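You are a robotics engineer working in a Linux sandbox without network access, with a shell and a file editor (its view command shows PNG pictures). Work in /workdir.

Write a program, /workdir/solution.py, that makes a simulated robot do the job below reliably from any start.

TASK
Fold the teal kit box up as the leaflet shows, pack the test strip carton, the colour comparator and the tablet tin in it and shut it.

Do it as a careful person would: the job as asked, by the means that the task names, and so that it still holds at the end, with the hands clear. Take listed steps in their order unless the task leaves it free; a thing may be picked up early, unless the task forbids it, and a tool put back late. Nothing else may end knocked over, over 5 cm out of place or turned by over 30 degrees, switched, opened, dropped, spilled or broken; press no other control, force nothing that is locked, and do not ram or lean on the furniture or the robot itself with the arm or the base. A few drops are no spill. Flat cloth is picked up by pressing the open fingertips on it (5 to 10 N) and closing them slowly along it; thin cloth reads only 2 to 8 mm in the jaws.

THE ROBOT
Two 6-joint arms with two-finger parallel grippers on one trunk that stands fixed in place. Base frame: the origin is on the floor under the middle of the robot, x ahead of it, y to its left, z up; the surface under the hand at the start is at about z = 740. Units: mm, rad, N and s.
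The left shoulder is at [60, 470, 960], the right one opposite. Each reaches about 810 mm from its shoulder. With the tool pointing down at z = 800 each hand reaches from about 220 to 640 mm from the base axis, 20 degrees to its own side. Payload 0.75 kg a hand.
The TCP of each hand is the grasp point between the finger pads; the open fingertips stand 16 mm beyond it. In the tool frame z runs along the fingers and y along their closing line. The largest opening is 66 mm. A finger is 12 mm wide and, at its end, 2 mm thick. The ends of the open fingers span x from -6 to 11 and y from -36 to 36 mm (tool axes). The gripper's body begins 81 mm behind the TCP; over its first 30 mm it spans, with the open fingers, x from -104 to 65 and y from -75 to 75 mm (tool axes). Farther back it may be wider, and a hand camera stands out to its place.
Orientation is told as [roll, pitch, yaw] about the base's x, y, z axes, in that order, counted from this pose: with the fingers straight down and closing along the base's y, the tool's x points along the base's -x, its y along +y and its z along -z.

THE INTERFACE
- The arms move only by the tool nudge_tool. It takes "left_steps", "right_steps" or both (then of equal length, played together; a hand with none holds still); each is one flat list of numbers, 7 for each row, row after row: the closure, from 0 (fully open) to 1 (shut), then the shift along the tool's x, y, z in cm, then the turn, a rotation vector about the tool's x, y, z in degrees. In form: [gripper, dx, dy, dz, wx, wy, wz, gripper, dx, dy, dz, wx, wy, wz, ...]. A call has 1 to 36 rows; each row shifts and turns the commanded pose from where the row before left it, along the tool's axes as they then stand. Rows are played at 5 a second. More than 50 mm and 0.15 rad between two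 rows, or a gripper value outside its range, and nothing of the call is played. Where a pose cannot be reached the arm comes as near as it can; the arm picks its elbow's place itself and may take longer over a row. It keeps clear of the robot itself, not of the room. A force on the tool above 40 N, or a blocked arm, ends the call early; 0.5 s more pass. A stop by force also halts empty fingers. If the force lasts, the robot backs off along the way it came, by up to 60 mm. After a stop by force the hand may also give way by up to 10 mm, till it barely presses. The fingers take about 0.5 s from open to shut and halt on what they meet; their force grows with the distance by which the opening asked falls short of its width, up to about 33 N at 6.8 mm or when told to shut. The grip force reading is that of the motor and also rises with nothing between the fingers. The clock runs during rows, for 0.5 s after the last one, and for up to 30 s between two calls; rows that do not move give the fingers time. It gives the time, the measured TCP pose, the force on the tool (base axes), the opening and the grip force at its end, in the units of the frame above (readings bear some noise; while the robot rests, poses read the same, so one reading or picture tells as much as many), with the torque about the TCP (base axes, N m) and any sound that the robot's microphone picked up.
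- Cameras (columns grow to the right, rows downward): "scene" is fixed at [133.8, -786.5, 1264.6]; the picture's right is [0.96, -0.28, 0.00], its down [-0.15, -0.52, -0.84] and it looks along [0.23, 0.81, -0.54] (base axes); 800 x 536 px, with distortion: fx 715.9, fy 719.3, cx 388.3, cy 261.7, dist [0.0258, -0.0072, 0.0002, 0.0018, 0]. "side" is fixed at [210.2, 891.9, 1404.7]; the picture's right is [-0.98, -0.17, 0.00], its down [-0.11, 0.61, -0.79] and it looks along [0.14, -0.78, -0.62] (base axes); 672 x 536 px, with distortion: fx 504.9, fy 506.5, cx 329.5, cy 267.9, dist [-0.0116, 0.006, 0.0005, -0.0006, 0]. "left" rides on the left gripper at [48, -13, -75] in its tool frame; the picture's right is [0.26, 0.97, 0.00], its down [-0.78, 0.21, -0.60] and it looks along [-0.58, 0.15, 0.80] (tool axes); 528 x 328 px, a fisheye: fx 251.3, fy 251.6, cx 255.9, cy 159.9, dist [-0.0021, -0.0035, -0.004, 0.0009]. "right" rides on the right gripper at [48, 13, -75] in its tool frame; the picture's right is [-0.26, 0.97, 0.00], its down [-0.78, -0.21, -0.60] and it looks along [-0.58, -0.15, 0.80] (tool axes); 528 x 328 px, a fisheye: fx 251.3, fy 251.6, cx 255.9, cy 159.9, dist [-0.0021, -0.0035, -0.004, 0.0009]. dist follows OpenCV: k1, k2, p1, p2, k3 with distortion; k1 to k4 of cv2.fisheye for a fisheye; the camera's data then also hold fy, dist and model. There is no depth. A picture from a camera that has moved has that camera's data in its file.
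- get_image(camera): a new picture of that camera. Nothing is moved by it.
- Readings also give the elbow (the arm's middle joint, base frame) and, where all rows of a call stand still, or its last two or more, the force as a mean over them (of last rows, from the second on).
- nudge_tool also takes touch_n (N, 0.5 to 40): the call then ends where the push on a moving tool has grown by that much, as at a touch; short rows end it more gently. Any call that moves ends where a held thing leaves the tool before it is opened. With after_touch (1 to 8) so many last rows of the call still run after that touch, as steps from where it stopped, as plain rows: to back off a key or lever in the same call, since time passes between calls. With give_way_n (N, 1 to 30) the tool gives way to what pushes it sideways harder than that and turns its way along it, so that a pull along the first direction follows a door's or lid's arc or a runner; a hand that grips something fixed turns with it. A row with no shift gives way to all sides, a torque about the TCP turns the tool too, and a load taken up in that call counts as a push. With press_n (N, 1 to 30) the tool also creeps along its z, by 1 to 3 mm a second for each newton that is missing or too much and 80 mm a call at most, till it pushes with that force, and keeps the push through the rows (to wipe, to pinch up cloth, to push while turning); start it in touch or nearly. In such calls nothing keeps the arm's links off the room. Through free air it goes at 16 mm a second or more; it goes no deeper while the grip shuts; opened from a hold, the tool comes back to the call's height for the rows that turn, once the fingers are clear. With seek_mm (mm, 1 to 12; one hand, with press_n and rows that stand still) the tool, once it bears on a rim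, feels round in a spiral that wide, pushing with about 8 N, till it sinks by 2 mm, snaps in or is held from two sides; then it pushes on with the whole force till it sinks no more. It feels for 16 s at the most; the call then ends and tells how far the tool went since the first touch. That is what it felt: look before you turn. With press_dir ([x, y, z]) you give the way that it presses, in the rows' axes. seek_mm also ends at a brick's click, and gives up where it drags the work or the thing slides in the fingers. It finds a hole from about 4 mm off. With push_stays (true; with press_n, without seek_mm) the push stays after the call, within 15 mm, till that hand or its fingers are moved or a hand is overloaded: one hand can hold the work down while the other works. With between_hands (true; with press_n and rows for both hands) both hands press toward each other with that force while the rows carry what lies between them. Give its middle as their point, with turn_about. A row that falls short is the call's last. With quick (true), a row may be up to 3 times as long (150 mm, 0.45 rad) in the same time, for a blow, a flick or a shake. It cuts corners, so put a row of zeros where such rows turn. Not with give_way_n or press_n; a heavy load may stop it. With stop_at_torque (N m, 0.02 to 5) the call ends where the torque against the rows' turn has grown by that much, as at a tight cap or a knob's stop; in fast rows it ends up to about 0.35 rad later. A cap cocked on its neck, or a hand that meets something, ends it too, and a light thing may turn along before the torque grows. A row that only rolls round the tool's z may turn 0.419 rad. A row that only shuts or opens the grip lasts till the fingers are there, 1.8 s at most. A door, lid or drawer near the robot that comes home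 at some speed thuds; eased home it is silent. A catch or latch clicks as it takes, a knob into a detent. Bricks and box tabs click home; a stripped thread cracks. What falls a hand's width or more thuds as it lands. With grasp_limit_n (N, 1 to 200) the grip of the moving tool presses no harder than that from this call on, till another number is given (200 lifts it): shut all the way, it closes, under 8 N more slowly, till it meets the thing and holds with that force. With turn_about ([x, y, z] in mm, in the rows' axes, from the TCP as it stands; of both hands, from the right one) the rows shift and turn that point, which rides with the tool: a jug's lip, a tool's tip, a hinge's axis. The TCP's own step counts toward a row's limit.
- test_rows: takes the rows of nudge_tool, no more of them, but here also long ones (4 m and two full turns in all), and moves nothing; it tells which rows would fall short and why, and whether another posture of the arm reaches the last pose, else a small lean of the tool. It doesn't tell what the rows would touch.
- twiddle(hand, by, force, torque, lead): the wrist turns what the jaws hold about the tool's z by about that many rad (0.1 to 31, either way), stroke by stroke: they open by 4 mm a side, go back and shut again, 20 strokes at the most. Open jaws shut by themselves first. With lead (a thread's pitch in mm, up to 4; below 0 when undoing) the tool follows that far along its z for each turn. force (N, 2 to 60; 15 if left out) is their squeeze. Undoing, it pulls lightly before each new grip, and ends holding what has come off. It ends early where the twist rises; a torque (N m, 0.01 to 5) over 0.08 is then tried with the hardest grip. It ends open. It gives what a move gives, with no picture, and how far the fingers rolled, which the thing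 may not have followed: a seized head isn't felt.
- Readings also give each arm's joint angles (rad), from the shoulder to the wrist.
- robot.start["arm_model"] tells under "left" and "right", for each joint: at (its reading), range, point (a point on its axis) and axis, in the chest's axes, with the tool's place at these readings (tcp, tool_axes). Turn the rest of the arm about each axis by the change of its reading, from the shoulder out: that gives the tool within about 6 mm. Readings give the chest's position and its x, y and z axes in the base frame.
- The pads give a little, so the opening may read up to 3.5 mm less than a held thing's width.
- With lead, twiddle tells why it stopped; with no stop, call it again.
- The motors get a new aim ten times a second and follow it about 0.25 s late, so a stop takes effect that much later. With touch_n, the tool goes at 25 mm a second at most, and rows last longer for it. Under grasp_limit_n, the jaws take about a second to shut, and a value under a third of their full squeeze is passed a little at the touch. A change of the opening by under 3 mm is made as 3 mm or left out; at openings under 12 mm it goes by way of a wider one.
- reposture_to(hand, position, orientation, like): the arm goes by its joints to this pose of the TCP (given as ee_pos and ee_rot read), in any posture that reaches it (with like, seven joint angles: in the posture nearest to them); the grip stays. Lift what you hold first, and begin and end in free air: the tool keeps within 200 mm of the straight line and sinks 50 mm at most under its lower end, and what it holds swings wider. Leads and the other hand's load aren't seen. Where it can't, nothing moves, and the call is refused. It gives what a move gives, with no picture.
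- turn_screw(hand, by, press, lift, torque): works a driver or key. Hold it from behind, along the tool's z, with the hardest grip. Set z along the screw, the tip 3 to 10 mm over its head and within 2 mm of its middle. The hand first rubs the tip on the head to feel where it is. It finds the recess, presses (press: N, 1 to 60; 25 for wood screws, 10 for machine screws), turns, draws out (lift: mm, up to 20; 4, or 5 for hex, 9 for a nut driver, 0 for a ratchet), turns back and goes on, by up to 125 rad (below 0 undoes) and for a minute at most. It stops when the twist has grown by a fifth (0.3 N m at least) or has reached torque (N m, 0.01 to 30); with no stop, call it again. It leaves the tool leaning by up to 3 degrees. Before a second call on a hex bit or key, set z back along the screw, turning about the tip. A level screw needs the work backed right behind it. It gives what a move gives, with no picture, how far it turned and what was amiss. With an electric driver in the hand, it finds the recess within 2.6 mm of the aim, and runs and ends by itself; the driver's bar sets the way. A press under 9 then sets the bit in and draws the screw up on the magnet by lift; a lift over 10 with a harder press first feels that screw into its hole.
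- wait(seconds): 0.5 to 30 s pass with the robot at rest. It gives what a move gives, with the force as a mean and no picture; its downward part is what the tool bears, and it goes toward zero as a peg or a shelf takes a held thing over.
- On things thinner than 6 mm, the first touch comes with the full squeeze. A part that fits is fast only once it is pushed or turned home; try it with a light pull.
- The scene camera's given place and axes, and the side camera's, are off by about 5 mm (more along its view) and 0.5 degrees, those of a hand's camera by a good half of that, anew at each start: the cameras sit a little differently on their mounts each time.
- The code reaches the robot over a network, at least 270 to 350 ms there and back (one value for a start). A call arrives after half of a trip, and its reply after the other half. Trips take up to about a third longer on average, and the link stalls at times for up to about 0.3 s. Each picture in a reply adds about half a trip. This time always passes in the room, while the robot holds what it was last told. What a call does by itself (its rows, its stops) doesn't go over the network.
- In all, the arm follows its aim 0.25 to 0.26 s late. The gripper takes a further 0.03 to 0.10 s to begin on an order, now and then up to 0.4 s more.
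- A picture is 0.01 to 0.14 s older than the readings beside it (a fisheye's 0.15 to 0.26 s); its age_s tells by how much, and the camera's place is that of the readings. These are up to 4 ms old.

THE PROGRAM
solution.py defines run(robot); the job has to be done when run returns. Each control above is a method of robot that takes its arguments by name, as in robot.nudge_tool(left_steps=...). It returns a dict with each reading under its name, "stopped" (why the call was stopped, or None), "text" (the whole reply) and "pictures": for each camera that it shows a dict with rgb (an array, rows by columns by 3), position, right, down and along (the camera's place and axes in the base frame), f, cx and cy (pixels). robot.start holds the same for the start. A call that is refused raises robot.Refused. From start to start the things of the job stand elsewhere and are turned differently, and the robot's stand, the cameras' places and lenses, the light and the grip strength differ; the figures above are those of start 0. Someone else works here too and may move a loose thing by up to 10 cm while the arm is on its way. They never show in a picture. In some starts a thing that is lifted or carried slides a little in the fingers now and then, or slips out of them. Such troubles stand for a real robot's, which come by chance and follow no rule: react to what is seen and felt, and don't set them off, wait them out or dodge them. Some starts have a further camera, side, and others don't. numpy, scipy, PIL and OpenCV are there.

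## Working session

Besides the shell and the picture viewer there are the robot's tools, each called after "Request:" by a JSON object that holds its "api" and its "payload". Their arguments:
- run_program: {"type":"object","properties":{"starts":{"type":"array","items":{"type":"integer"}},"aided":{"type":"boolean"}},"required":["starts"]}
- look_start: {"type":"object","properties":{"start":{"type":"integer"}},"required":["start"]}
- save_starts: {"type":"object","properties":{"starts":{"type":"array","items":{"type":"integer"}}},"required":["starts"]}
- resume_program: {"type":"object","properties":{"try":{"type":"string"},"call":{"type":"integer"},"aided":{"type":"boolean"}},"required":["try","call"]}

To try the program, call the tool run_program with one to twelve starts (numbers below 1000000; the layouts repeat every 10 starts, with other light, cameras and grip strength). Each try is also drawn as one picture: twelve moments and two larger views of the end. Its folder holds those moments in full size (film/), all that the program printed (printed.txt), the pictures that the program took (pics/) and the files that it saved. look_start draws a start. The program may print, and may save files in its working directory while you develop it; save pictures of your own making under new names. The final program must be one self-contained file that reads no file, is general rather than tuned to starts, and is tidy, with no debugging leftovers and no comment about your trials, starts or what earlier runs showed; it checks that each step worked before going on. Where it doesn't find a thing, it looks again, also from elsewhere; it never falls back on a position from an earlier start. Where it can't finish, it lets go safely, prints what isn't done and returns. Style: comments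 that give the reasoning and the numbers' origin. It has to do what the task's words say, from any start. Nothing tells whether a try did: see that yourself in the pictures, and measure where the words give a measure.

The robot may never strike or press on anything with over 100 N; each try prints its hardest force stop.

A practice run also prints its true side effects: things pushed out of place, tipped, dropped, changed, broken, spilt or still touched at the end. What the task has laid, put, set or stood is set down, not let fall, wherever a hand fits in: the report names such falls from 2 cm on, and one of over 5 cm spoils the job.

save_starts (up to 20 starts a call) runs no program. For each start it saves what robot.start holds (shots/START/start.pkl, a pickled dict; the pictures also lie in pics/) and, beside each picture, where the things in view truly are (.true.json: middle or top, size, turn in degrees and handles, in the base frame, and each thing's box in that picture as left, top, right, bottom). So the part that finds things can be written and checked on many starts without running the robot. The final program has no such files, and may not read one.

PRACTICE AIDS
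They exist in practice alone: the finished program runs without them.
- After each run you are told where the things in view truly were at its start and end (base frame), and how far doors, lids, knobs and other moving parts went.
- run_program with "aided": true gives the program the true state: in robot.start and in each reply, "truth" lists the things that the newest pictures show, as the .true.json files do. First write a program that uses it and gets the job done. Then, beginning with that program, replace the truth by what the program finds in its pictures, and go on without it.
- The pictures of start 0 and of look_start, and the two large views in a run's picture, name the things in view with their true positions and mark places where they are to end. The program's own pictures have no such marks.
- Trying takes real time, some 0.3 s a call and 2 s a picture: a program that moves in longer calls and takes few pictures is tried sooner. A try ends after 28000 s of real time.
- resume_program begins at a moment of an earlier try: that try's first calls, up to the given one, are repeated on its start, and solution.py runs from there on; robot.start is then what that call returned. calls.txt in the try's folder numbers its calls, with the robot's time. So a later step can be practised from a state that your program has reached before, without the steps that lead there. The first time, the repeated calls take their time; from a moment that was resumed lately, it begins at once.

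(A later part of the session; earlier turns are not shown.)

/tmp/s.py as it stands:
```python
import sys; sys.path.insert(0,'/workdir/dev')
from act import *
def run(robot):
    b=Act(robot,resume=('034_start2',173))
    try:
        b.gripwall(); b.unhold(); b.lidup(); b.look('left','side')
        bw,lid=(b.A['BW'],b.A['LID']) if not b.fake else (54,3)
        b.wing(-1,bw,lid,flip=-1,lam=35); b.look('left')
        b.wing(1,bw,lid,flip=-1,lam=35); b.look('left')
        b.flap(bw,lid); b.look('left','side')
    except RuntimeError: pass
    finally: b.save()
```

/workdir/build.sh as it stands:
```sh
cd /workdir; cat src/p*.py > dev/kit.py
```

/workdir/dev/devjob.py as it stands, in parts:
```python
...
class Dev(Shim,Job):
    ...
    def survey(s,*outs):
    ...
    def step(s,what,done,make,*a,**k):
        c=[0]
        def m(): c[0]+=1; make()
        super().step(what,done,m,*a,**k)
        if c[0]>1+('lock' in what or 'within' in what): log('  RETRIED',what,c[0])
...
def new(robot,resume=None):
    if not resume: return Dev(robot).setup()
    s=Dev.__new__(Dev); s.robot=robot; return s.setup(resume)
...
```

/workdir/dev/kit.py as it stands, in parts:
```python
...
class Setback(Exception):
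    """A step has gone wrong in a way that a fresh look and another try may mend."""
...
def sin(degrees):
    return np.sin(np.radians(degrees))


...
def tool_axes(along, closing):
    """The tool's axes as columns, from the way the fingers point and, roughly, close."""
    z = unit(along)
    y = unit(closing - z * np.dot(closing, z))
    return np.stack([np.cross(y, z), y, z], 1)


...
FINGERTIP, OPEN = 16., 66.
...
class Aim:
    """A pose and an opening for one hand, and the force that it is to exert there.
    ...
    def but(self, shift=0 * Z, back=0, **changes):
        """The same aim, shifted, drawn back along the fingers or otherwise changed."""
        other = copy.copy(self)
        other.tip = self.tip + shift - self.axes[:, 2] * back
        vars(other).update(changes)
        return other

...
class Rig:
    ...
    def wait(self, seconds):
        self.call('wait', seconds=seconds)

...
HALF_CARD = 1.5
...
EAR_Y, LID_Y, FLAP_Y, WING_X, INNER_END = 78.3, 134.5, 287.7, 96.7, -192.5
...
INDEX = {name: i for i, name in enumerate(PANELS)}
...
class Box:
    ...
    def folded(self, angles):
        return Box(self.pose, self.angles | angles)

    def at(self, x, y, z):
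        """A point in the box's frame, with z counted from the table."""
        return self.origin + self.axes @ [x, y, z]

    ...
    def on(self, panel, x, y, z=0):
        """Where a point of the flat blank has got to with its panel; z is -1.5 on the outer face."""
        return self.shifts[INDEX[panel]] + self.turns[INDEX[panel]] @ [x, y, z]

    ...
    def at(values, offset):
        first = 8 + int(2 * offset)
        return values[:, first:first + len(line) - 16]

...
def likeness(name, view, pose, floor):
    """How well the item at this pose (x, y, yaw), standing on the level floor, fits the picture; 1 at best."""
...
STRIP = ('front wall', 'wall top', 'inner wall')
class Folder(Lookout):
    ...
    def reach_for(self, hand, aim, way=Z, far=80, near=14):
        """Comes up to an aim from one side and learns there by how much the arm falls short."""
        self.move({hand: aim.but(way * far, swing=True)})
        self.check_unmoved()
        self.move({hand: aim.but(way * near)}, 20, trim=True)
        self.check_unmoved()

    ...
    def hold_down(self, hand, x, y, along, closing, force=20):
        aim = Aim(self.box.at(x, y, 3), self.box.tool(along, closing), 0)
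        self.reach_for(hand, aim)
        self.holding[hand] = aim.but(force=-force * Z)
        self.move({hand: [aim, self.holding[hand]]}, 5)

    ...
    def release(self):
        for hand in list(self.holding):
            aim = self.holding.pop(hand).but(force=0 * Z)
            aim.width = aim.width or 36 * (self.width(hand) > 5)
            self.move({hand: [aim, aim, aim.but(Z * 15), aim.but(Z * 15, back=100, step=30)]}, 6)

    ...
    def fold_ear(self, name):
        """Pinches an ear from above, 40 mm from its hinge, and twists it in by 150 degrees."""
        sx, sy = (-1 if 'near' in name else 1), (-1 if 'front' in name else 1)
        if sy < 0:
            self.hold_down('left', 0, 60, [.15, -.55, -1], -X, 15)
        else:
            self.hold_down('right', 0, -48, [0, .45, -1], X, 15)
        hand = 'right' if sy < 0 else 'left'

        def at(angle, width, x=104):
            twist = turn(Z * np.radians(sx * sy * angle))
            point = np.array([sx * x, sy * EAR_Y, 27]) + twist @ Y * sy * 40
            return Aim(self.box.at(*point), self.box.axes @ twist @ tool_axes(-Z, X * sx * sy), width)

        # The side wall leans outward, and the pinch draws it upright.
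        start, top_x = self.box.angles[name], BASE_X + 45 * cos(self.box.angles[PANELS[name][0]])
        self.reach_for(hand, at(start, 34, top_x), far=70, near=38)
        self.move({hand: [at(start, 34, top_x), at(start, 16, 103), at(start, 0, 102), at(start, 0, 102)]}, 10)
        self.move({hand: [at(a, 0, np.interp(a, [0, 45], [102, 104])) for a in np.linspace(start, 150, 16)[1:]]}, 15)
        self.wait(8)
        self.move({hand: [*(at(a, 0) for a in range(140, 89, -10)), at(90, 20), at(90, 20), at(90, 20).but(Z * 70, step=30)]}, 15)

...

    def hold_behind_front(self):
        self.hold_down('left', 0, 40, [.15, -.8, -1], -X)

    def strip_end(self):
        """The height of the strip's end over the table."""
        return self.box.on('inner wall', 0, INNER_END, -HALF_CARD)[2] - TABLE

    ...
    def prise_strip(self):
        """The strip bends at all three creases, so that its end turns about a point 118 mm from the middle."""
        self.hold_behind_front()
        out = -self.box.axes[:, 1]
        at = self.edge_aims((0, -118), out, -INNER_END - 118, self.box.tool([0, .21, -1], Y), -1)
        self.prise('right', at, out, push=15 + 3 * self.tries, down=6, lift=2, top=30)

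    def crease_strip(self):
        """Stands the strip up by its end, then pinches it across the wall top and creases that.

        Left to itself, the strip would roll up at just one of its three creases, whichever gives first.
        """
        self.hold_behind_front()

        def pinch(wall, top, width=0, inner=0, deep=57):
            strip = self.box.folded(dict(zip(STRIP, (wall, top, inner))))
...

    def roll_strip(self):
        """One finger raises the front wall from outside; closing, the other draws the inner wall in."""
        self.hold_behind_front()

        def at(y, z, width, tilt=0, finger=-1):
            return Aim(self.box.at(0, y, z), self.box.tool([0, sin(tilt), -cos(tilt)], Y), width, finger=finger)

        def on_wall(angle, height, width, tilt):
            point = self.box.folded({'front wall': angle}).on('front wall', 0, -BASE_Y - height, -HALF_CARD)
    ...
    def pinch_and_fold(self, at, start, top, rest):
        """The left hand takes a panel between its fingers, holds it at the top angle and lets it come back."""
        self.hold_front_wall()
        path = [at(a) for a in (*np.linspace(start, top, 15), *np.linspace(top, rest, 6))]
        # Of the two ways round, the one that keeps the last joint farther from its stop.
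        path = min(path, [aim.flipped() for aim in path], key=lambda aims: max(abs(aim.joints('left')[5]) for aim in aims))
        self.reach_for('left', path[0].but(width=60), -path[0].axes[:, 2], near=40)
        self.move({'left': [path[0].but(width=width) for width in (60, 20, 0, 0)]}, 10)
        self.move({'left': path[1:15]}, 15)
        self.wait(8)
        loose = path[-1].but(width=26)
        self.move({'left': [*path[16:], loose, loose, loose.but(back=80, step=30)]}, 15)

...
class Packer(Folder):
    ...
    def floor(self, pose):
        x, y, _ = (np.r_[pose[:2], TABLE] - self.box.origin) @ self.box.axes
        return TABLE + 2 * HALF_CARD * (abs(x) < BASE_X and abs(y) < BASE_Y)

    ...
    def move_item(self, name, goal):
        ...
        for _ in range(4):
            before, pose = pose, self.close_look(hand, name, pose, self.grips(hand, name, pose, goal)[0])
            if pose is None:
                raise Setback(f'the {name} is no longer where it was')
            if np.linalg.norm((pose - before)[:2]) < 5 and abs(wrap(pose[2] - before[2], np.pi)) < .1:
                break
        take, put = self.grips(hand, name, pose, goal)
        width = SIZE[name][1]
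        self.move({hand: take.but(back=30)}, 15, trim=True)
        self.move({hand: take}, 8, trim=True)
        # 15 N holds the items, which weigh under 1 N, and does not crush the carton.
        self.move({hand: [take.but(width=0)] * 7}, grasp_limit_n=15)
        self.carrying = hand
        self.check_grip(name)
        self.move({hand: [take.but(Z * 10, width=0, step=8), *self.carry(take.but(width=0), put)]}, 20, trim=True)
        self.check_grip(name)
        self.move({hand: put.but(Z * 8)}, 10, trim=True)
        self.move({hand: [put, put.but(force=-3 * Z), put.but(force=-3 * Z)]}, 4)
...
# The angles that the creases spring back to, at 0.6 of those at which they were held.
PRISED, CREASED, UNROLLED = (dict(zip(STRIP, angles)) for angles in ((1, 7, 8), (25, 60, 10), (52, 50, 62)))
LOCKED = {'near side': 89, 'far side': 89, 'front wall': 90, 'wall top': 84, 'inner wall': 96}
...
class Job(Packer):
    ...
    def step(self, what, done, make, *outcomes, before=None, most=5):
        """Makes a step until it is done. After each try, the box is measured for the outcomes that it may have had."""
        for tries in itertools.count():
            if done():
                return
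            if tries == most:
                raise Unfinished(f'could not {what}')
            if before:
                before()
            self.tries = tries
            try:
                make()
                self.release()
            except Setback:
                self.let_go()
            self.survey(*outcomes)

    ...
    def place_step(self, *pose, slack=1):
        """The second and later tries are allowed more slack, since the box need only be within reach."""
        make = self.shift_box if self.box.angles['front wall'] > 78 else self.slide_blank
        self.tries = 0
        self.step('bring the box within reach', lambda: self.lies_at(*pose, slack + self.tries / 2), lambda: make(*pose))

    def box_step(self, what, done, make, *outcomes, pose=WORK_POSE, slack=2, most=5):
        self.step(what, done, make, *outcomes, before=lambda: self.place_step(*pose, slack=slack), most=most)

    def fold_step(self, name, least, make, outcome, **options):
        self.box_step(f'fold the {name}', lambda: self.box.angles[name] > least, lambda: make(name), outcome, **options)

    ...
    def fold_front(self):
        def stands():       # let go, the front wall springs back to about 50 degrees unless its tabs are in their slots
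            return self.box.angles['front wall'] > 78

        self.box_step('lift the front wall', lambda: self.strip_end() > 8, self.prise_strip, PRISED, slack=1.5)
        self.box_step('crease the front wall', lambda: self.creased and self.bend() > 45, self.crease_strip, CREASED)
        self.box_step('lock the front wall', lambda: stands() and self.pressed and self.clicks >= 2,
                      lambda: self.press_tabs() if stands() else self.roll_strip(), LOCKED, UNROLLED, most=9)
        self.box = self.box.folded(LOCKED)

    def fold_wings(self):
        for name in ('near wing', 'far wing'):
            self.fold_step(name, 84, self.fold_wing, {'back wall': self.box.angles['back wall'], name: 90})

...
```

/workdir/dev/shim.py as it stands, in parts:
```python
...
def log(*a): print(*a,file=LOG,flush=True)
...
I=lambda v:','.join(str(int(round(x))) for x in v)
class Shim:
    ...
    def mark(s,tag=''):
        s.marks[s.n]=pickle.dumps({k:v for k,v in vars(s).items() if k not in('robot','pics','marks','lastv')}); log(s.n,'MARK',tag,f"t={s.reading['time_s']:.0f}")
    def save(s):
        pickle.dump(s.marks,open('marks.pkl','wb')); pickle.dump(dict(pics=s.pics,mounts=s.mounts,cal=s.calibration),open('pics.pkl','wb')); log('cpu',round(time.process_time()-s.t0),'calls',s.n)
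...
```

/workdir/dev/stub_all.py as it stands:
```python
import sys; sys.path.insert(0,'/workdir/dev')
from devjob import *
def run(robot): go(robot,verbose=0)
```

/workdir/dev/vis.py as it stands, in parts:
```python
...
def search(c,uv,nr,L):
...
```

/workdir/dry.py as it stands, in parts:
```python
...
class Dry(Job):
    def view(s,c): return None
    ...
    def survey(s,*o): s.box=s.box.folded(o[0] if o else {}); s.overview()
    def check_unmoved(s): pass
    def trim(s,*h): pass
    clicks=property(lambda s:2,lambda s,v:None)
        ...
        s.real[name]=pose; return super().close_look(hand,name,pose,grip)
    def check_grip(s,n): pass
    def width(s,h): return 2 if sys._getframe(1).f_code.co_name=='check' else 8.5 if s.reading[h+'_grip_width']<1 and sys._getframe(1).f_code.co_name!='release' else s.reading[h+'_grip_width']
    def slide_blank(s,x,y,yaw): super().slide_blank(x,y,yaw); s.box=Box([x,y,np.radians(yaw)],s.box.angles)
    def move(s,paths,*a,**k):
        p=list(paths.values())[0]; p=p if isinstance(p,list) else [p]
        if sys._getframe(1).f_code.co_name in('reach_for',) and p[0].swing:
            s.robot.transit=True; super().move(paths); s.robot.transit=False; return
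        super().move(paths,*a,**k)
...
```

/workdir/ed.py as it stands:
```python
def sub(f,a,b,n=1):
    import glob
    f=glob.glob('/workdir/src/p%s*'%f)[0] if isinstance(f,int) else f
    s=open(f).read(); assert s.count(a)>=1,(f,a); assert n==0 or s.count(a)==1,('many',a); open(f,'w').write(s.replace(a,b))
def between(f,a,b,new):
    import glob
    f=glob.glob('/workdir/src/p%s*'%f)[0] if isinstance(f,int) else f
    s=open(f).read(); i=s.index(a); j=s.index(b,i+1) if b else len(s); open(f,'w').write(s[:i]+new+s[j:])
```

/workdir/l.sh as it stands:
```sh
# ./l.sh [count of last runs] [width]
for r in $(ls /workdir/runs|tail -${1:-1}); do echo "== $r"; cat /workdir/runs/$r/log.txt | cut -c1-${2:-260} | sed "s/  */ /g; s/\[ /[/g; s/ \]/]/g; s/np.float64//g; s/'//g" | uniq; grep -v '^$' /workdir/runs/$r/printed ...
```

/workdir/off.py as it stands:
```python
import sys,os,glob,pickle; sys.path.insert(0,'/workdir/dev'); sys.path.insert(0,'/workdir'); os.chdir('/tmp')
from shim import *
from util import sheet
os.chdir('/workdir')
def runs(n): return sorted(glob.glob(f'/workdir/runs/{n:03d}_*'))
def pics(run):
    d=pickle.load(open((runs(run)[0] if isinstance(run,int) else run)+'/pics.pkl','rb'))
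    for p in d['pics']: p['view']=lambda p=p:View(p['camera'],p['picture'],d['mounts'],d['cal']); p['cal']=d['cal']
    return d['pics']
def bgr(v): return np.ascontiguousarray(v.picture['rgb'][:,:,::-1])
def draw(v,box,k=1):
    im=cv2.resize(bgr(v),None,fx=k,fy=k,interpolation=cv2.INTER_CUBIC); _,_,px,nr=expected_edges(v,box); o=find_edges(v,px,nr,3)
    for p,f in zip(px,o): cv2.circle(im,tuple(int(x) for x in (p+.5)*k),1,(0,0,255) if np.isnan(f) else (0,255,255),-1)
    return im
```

```bash
cd /workdir; python3 s.py
```

```text
== 052_start13 cal box 453,84,12 gauge [2.5 4.7 1. ] edge 252.0 agree 0.69 
  48 search [(carton, 8,7,2), (et tin, 6,5,0), (arator, -3,5,0)]
  53 close carton 8,8,1
  64 close carton 8,6,1
  74 close et tin 4,6,0
  85 close et tin 5,3,0
  | LS18 | LS80 | RS16 | RS79 | FW0 WT6 IW9 
  297 STOP stopped in row 3 (left hand): the force on the tool passed its limit at 40 N (the readings are from
  297 LET GO Setback(stopped in row 3 (left hand): the force on the tool passed its limit at 40 N (the readings are from a
  298 MOVED teal kit box -5,18,2 to 363,19,744 -6
  | FW36 WT10 IW11 | WT9 IW11 | FW26 WT63 IW9 
  RETRIED crease the front wall 2
  | LS89 RS89 FW90 WT80 IW99 | LS89 RS89 FW90 WT89 IW90 | BW39 | BW40 LW89 FL-12 | BW40 RW88 FL-12 
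  434 UNMOVED? 0.58
  | BW38 FL64 
  451 close carton 7,6,1
  462 close carton 3,5,1
  494 close et tin 7,4,0
  | BW88 FL86 | END LFE=90 LBE=89 LS=89 WT=91 IW=90 FW=90 BW=88 LW=88 LID=92 RBE=89 RS=89 RW=88 FL=86 RFE=90 clicks 2 | cpu 41 calls 550
== 052_start14 cal box 372,-29,-6 gauge [-3.7 -1.5 -0.3] edge 200.0 agree 0.65 
  47 search [(carton, -7,-2,2), (et tin, -8,-4,0), (arator, 0,0,0)]
  52 close carton -6,-2,0
  63 close carton -6,-1,0
  | LS22 | LS80 | RS22 | RS79 | FW0 WT13 IW7 
  288 STOP stopped in row 3 (left hand): the force on the tool passed its limit at 40 N (the readings are from
  288 LET GO Setback(stopped in row 3 (left hand): the force on the tool passed its limit at 40 N (the readings are from a
  289 MOVED teal kit box -6,18,2 to 365,23,744 -4
  | FW34 WT15 IW8 | WT14 IW7 | FW26 WT61 IW7 
  RETRIED crease the front wall 2
  330 MISS right 13 roll_strip 1095
  | LS89 RS89 FW90 WT80 IW99 | LS89 RS89 FW90 WT90 IW90 | BW39 
  400 survey 370,-5,-5 err 1,0,-1 BW=36/40 LW=81/88 FL=0/-10
  | BW39 LW90 FL-10 | BW38 LW90 FL-10 
  RETRIED fold the near wing 3
  | BW35 RW86 FL-10 | BW35 FL64 
  470 close carton -6,-1,0
  473 LET GO Setback(the test strip carton is not between the fingers)
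  497 search [(carton, -7,-3,-1)]
  502 close carton -6,-2,0
  RETRIED pack the test strip carton 2
  545 close et tin -8,-2,0
  556 close et tin -6,-1,0
  602 survey 373,-9,-5 err 2,1,0 BW=100/88 LID=79/93 FL=92/86
  | END IW=90 WT=90 RFE=90 FW=90 BW=88 LBE=90 LID=93 LS=89 LW=89 RBE=90 RS=89 FL=86 RW=88 LFE=90 clicks 2 | cpu 44 calls 602
== 052_start16 cal box 409,40,9 gauge [-1.5 1.7 0.2] edge 200.0 agree 0.8 | LS18 | LS80 | RS22 | RS79 | FW0 WT3 IW13 | FW19 WT64 IW15 | LS89 RS89 FW90 WT80 IW99 | LS89 RS89 FW90 WT88 IW91 | BW39 | BW39 LW88 FL-10 | BW37 RW85 FL-10 | BW36 FL64 | BW88 FL86 | END LID=92 BW=88 LW=88 FL=86 LBE=89 RW=88 RBE=89 LFE=90 LS=89 RS=89 FW=90 IW=89 WT=91 RFE=90 clicks 2 | cpu 38 calls 521
== 052_start7 cal box 399,-101,-8 gauge [8.5 1.2 0. ] edge 210.0 agree 0.91 
  48 search [(carton, 11,3,0), (et tin, 9,1,0), (arator, 6,2,1)]
  53 close carton 11,4,0
  64 close carton 10,4,0
  74 close arator 6,1,0
  85 close arator 6,0,1
  | LS25 | LS80 | RS22 | RS79 | FW0 WT9 IW12 | FW27 WT63 IW10 | LS89 RS89 FW90 WT80 IW99 | LS89 RS89 FW90 WT90 IW89 | BW38 
  374 survey 375,8,-6 err 0,0,0 BW=35/38 LW=80/87 FL=0/-10
  | BW38 LW89 FL-10 
  RETRIED fold the near wing 2
  | BW37 RW88 FL-10 | BW37 FL64 
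  428 close carton 9,4,1
  439 close carton 9,3,0
  449 close arator 6,1,1
  461 close arator 8,1,1
  471 close et tin 8,2,0
  482 close et tin 9,1,0
  | BW88 FL86 | END IW=89 WT=92 FW=90 BW=88 LBE=90 LW=88 LID=93 RFE=90 LFE=90 LS=89 FL=86 RS=89 RW=88 RBE=90 clicks 2 | cpu 40 calls 527
```

```bash
cd /workdir; grep -E "^(28|29|30)[0-9] " runs/052_start13/log.txt | cut -c1-220; sed -n 284,300p runs/052_start13/calls.txt; echo; grep -E "^(46|47|49|50)[0-9] " runs/052_start14/log.txt | cut -c1-220; python3 - <<'E'
from off import *
P=pics('/workdir/runs/052_start14')
for p in P:
    if 464<p['n']<515 and CARTON in p['T']: t=p['T'][CARTON]; print(p['n'],p['camera'],t['centre'],t['yaw'],t['tilt'])
E
```

```text
285 survey 369,3,-5 err 0,-1,0 FW=1/0 WT=3/6 IW=9/9
297   STOP stopped in row 3 (left hand): the force on the tool passed its limit at 40 N (the readings are from 
297 LET GO Setback('stopped in row 3 (left hand): the force on the tool passed its limit at 40 N (the readings are from a
298   MOVED teal kit box -5,18,2 to 363,19,744 -6
303 survey 366,23,-5 err 0,-1,0 FW=35/36 WT=22/10 IW=-1/11
284 800.4 s get_image
285 800.9 s get_image
286 809.6 s nudge_tool
287 809.9 s get_image
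288 811.7 s nudge_tool
289 812.0 s get_image
290 815.0 s nudge_tool
291 820.1 s nudge_tool
292 821.8 s nudge_tool
293 825.3 s nudge_tool
294 827.6 s nudge_tool
295 831.4 s nudge_tool
296 838.2 s wait
297 839.7 s nudge_tool
298 843.5 s nudge_tool
299 847.4 s nudge_tool
300 855.0 s nudge_tool

465 survey 380,-2,-7 err 1,0,0 BW=35/35 LID=-0/-0 FL=60/64
465 MARK fold_lid t=1361
470 close carton -6,-1,0
473 LET GO Setback('the test strip carton is not between the fingers')
478 survey 381,-2,-7 err 1,0,0 
497 search [('carton', '-7,-3,-1')]
502 close carton -6,-2,0
465 scene [338.0, -317.0, 750.0] 1.0 0
468 right [338.0, -317.0, 750.0] 1.0 0
470 right [338.0, -317.0, 750.0] 1.0 0
476 left [433.0, -345.0, 750.0] -8.0 0
477 right [433.0, -345.0, 750.0] -8.0 0
478 scene [433.0, -345.0, 750.0] -8.0 0
480 left [433.0, -345.0, 750.0] -8.0 0
481 right [433.0, -345.0, 750.0] -8.0 0
482 scene [433.0, -345.0, 750.0] -8.0 0
484 left [433.0, -345.0, 750.0] -8.0 0
485 right [433.0, -345.0, 750.0] -8.0 0
487 left [433.0, -345.0, 750.0] -8.0 0
488 right [433.0, -345.0, 750.0] -8.0 0
490 left [433.0, -345.0, 750.0] -8.0 0
491 right [433.0, -345.0, 750.0] -8.0 0
493 left [433.0, -345.0, 750.0] -8.0 0
494 right [433.0, -345.0, 750.0] -8.0 0
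496 left [433.0, -345.0, 750.0] -8.0 0
497 right [433.0, -345.0, 750.0] -8.0 0
500 right [433.0, -345.0, 750.0] -8.0 0
502 right [433.0, -345.0, 750.0] -8.0 0
511 right [414.0, -33.0, 753.0] -6.0 0
513 right [414.0, -33.0, 753.0] -6.0 0
```

```bash
cd /workdir; grep MARK runs/052_start13/log.txt | tr '\n' ' '; N=$(grep "MARK fold_ears" runs/052_start13/log.txt | cut -d' ' -f1); cat > solution.py <<E
import sys; sys.path.insert(0,'/workdir/dev')
from devjob import *
class D(Dev):
    def call(s,c,**a):
        r=super().call(c,**a)
        if s.verbose>1 and c!='get_image': log('     ',s.n,'L',I(r['left_contact_force']),'R',I(r['right_contact_force']))
        return r
def run(robot):
    s=new(robot,('052_start13',$N)); s.__class__=D; s.verbose=0; s.tries=0
    try:
        s.prise_strip(); s.release(); s.survey(PRISED); s.mark(); s.verbose=2
        s.crease_strip()
    except Setback as e: log(e)
    finally: s.save()
E
```

```text
29 MARK calibrate t=66 90 MARK clear_table t=176 186 MARK fold_sides t=482 268 MARK fold_ears t=752 379 MARK fold_front t=1068 446 MARK fold_lid t=1285 510 MARK pack_items t=1427 550 MARK shut t=1533 
```

Request:
{"api": "resume_program", "payload": {"try": "052_start13", "call": 268, "aided": true}}

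```text
start 13: the program ran to its end; ended at 861 s after 34 calls; force stops 0; side effects: kit box is still touched; picture: runs/053_start13/film.png
truly, at the start (base frame, mm): teal kit box middle [451.0, 79.0, 741.0], turned 11.0 degrees; test strip carton middle [594.0, -320.0, 750.0], turned -121.0 degrees; teal kit box inside top [451.0, 81.0, 743.0], turned 11.0 degrees; colour comparator middle [417.0, 489.0, 751.0], turned -21.0 degrees; tablet tin middle [535.0, -222.0, 750.0], turned -105.0 degrees; teal kit box left front ear middle [347.0, -52.0, 741.0], turned to -0.0 degrees (shut 90.0, open 0.0); teal kit box left back ear middle [305.0, 159.0, 741.0], turned to 0.0 degrees (shut 90.0, open 0.0); teal kit box left side middle [326.0, 54.0, 741.0], turned to 0.0 degrees (shut 90.0, open 0.0); teal kit box wall top middle [479.0, -56.0, 741.0], turned to -0.0 degrees (shut 90.0, open 0.0); teal kit box inner wall middle [484.0, -85.0, 741.0], turned to -0.0 degrees (shut 90.0, open 0.0); teal kit box front wall middle [473.0, -27.0, 741.0], turned to -0.0 degrees (shut 90.0, open 0.0); teal kit box back wall middle [430.0, 185.0, 741.0], turned to -0.0 degrees (shut 90.0, open 0.0); teal kit box left lid wing middle [294.0, 266.0, 741.0], turned to 0.0 degrees (shut 90.0, open 0.0); teal kit box lid middle [410.0, 286.0, 741.0], turned to 0.0 degrees (shut 90.0, open 0.0); teal kit box right back ear middle [556.0, 210.0, 741.0], turned to 0.0 degrees (shut 90.0, open 0.0); teal kit box right side middle [577.0, 104.0, 741.0], turned to 0.0 degrees (shut 90.0, open 0.0)
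truly, at the end (base frame, mm): teal kit box middle [368.0, -2.0, 741.0], turned -6.0 degrees; test strip carton middle [484.0, -325.0, 750.0], turned 179.0 degrees; teal kit box inside top [368.0, 0.0, 743.0], turned -6.0 degrees; colour comparator middle [417.0, 489.0, 751.0], turned -21.0 degrees; tablet tin middle [365.0, -322.0, 750.0], turned -106.0 degrees; teal kit box back wall middle [379.0, 106.0, 742.0], turned to 0.2 degrees (shut 90.0, open 0.0); teal kit box inner wall middle [355.0, -131.0, 791.0], turned to 11.9 degrees (shut 90.0, open 0.0); teal kit box left back ear middle [299.0, 84.0, 772.0], turned to 87.7 degrees (shut 90.0, open 0.0); teal kit box right back ear middle [453.0, 68.0, 773.0], turned to 90.0 degrees (shut 90.0, open 0.0); teal kit box wall top middle [355.0, -134.0, 762.0], turned to 64.9 degrees (shut 90.0, open 0.0); teal kit box front wall middle [358.0, -108.0, 750.0], turned to 18.7 degrees (shut 90.0, open 0.0); teal kit box left front ear middle [284.0, -74.0, 772.0], turned to 87.6 degrees (shut 90.0, open 0.0); teal kit box left side middle [263.0, 8.0, 768.0], turned to 80.6 degrees (shut 90.0, open 0.0); teal kit box right side middle [474.0, -12.0, 768.0], turned to 79.6 degrees (shut 90.0, open 0.0); teal kit box right front ear middle [437.0, -88.0, 773.0], turned to 89.2 degrees (shut 90.0, open 0.0); teal kit box lid middle [389.0, 208.0, 742.0], turned to -0.2 degrees (shut 90.0, open 0.0)
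truly, parts that move: teal kit box left front ear turns from 90 (shut) to 0 (open) degrees: -0 at the start, -2.9 to 147.9 on the way, 87.6 at the end; teal kit box left back ear turns from 90 (shut) to 0 (open) degrees: 0 at the start, -2.9 to 148.1 on the way, 87.7 at the end; teal kit box left side turns from 90 (shut) to 0 (open) degrees: 0 at the start, 0 to 136 on the way, 80.6 at the end; teal kit box wall top turns from 90 (shut) to 0 (open) degrees: -0 at the start, -0 to 110.8 on the way, 64.9 at the end; teal kit box inner wall turns from 90 (shut) to 0 (open) degrees: -0 at the start, -0 to 31 on the way, 11.9 at the end; teal kit box front wall turns from 90 (shut) to 0 (open) degrees: -0 at the start, -0.1 to 69.2 on the way, 18.7 at the end; teal kit box back wall turns from 90 (shut) to 0 (open) degrees: -0 at the start, -0 to 1.8 on the way, 0.2 at the end; teal kit box left lid wing turns from 90 (shut) to 0 (open) degrees: 0 at the start, 0 to 0.6 on the way, 0.4 at the end
```

```bash
cd /workdir; ./l.sh 1
```

```text
== 053_start13
285 survey 368,3,-5 err 1,-1,0 FW=0/0 WT=14/7 IW=3/12
285 MARK t=799
 286 L 0,-1,2 R 0,-1,-2
286 reach_for:896 l p=-2,39,82 e=-2,-1,-1 w=0 
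 288 L -6,5,4 R -2,-1,0
288 reach_for:898 l p=0,40,17 e=0,0,0 w=0 
 290 L -4,1,22 R 0,-1,-1
290 hold_down:910 l p=3,37,4 e=3,-3,1 w=0 box=[367,-3,741,-6,0]
 291 L -3,3,22 R 6,2,-5
291 reach_for:896 r p=-4,-182,105 e=-4,1,0 w=66 
 292 L -3,3,22 R -5,-3,4
292 reach_for:898 r p=-2,-181,36 e=-2,2,1 w=66 
 293 L -3,3,22 R -1,-2,-8
293 crease_strip:1066 r p=1,-142,50 e=1,-3,-1 w=66 WT=12 IW=17 FW=9
 294 L -3,3,23 R 4,4,2
294 crease_strip:1067 r p=-2,-158,31 e=-2,5,2 w=2 WT=15 IW=21
 295 L -3,1,23 R -10,-11,-4
295 crease_strip:1070 r p=-1,-112,85 e=-1,-3,-3 w=2 WT=4 IW=4 FW=65 box=[367,-3,744,-6,2]
 296 L -2,2,22 R -7,-7,-3
 297 L -1,2,22 R -7,-10,4
297 crease_strip:1072 r p=7,-98,59 e=7,-1,3 w=26 WT=11 IW=14 FW=63 box=[368,-3,741,-6,0]
 298 L -2,2,21 R -6,-14,12
298 crease_strip:1073 r p=7,-97,58 e=7,-1,6 w=27 
 299 L -2,1,22 R -2,-7,2
299 crease_strip:1074 r p=-1,-101,47 e=-1,4,-3 w=3 WT=8 IW=7 FW=69
 300 L -2,1,21 R -7,-17,10
300 crease_strip:1076 r p=0,-136,4 e=0,-2,-3 w=3 WT=110 IW=18 FW=-0
 301 L -2,2,22 R -2,-8,9
 302 L -1,2,22 R 0,0,-4
302 crease_strip:1081 r p=-9,-106,98 e=-9,5,-9 w=30 WT=65 IW=12 FW=19
cpu 2 calls 302
```

```bash
cd /workdir; python3 - <<'E'
from ed import *
between(5,'    def crease_strip(','    def roll_strip(',
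'''    def strip_aim(self, wall, top, inner, deep, width=0, finger=0):
        """The fingers lie along the inner wall and reach so deep from its end, with the creases at these angles."""
        strip = self.box.folded(dict(zip(STRIP, (wall, top, inner))))
        return Aim(strip.on('inner wall', 0, INNER_END + deep, finger * HALF_CARD),
                   strip.turns[INDEX['inner wall']] @ tool_axes(Y, Z), width, finger=finger)

    def pinch(self, hand, aim):
        self.move({hand: [aim.but(width=12), aim, aim, aim]}, 8)
        if not 1 < self.width(hand) < 4.5:
            raise Setback('the card is not between the fingers')

    def raise_strip(self):
        """Takes the strip by its end and stands it up straight, so that it is the lowest crease that gives."""
        self.hold_behind_front(10)
        # The fingers slope by 47 degrees at least, which keeps the gripper off the table.
        wall = max(5, self.box.angles['front wall'])
        bend = max(47 - wall, self.bend())
        lifted, out = self.strip_aim(wall, 0, bend, 20, OPEN, -1), -self.box.axes[:, 1]
        end = Aim(self.box.on('inner wall', 0, INNER_END, -HALF_CARD), lifted.axes, OPEN, finger=-1)
        under = end.but(back=-min(20, (self.strip_end() - 1) / sin(wall + bend)))
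        self.reach_for('right', under.but(out * 30), near=10)
        self.move({'right': [under.but(out * 30), under.but(out * 4), under.but(Z * 3), lifted]}, 6, trim=True)
        self.move({'right': self.strip_aim(wall, 0, bend, 20, 30, -1)}, 8)
        self.pinch('right', self.strip_aim(wall, 0, bend, 20))
        self.move({'right': [self.strip_aim(wall + (72 - wall) * u, 0, bend * (1 - u), 24) for u in np.linspace(0, 1, 6)[1:]]}, 8)
        self.wait(8)
        loose = self.strip_aim(42, 6, 6, 24, 30)
        self.move({'right': [self.strip_aim(57, 3, 3, 24), loose.but(width=0), loose, loose, loose.but(back=60, step=20)]}, 8)

    def crease_strip(self):
        """Pinches the strip across the wall top and creases that, or the inner wall's crease would take all the bend."""
        self.hold_behind_front()
        wall, bend = self.box.angles['front wall'], self.bend()
        astride = self.strip_aim(wall, bend, 0, 58, 30)
        self.reach_for('right', astride, -astride.axes[:, 2], far=110, near=20)
        self.move({'right': astride}, 5, trim=True)
        self.pinch('right', astride.but(width=0))
        # The front wall goes down again meanwhile, so that the hand does not lean into the other one.
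        self.move({'right': [self.strip_aim(wall + (6 - wall) * u, bend + (119 - bend) * u, 0, 57.5)
                             for u in np.linspace(0, 1, 9)[1:]]}, 10)
        self.wait(8)
        self.creased = True
        loose = self.strip_aim(25, 72, 0, 57, 30)
        self.move({'right': [self.strip_aim(16, 90, 0, 57), loose.but(width=0), loose, loose, loose.but(back=80, step=20)]}, 8)

''')
sub(5,"""    def hold_behind_front(self):
        self.hold_down('left', 0, 40,""","""    def hold_behind_front(self, y=30):
        self.hold_down('left', 0, y,""")
sub(5,"""        self.move({'left': [path[0].but(width=width) for width in (60, 20, 0, 0)]}, 10)
""","""        self.move({'left': [path[0].but(width=width) for width in (60, 30)]}, 10)
        self.pinch('left', path[0])
""")
sub(5,"""        self.move({hand: [at(start, 34, top_x), at(start, 16, 103), at(start, 0, 102), at(start, 0, 102)]}, 10)
""","""        self.move({hand: [at(start, 34, top_x), at(start, 16, 103)]}, 10)
        self.pinch(hand, at(start, 0, 102))
""")
sub(7,"PRISED, CREASED, UNROLLED = (dict(zip(STRIP, angles)) for angles in ((1, 7, 8), (25, 60, 10), (52, 50, 62)))","""PRISED, RAISED, CREASED, UNROLLED = (dict(zip(STRIP, angles))
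                                     for angles in ((1, 7, 8), (37, 10, 10), (22, 62, 10), (52, 50, 62)))""")
sub(7,"""        self.box_step('crease the front wall',""","""        self.box_step('raise the front wall', lambda: self.box.angles['front wall'] > 25, self.raise_strip, RAISED)
        self.box_step('crease the front wall',""")
sub(7,"""        for tries in itertools.count():
            if done():""","""        self.tries = 0
        for tries in itertools.count():
            if done():""")
sub(7,"""        self.tries = 0
        self.step('bring""","""        self.step('bring""")
sub(7,"lambda: self.box.angles[name] > least, lambda: make(name), outcome, **options)","lambda: self.box.angles[name] > least - self.tries, lambda: make(name), outcome,\n                      **options)")
sub(7,"{'back wall': self.box.angles['back wall'], name: 90}","{'back wall': self.box.angles['back wall'], 'lid': self.box.angles['lid'], name: 88}")
sub(6,"""        self.move({hand: take.but(back=30)}, 15, trim=True)
""","""        self.move({hand: [take.but(back=30)] * 3}, 15, trim=True)
        if self.still_there(hand, name, pose) < .15:
            raise Setback(f'the {name} has been moved')
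""")
sub(6,"""    def check_grip(""","""    def still_there(self, hand, name, pose):
        return likeness(name, self.view(hand), pose, self.floor(pose))

    def check_grip(""")
D='/workdir/dev/devjob.py'
sub(D,"    def check_unmoved(s):","""    def still_there(s,*a):
        v=super().still_there(*a); log(s.n,'THERE',a[1][-6:],round(v,2)); return 1
    def check_unmoved(s):""")
sub('/workdir/dry.py',"co_name=='check'","co_name=='pinch'")
sub('/workdir/dry.py',"    def check_unmoved(s): pass","    def check_unmoved(s): pass\n    def still_there(s,*a): return 1")
sub('/workdir/s.py',"if 'None' not in l and max(abs(int(x)) for x in re.findall(r'-?\\d+',l.split(' ',2)[2]))<5: continue","if 'None' not in l and all(abs(int(a)-g[0])<5 and abs(int(b)-g[1])<5 and abs(int(c))<5 for a,b,c in re.findall(r'(-?\\d+),(-?\\d+),(-?\\d+)',l)): continue\n        if 'gauge' in l: g=[float(x) for x in re.search(r'gauge \\[(.*?)\\]',l)[1].split()]\n        if 'THERE' in l: out.append(l.split('THERE ')[1]); continue")
sub('/workdir/s.py',"    out=[]\n","    out=[]; g=[0,0]\n")
E
sh build.sh; python3 dry.py 0 2>&1 | grep -v "release\|easel" | tail -30; cp dev/stub_all.py solution.py
```

```text
prise:963 lr gap=16.71 [0]
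prise:964 r gap=12.58 [0]
fold_ear:1019 r body=4.99 [0]
reach_for:896 l card=13.86 [0]
```

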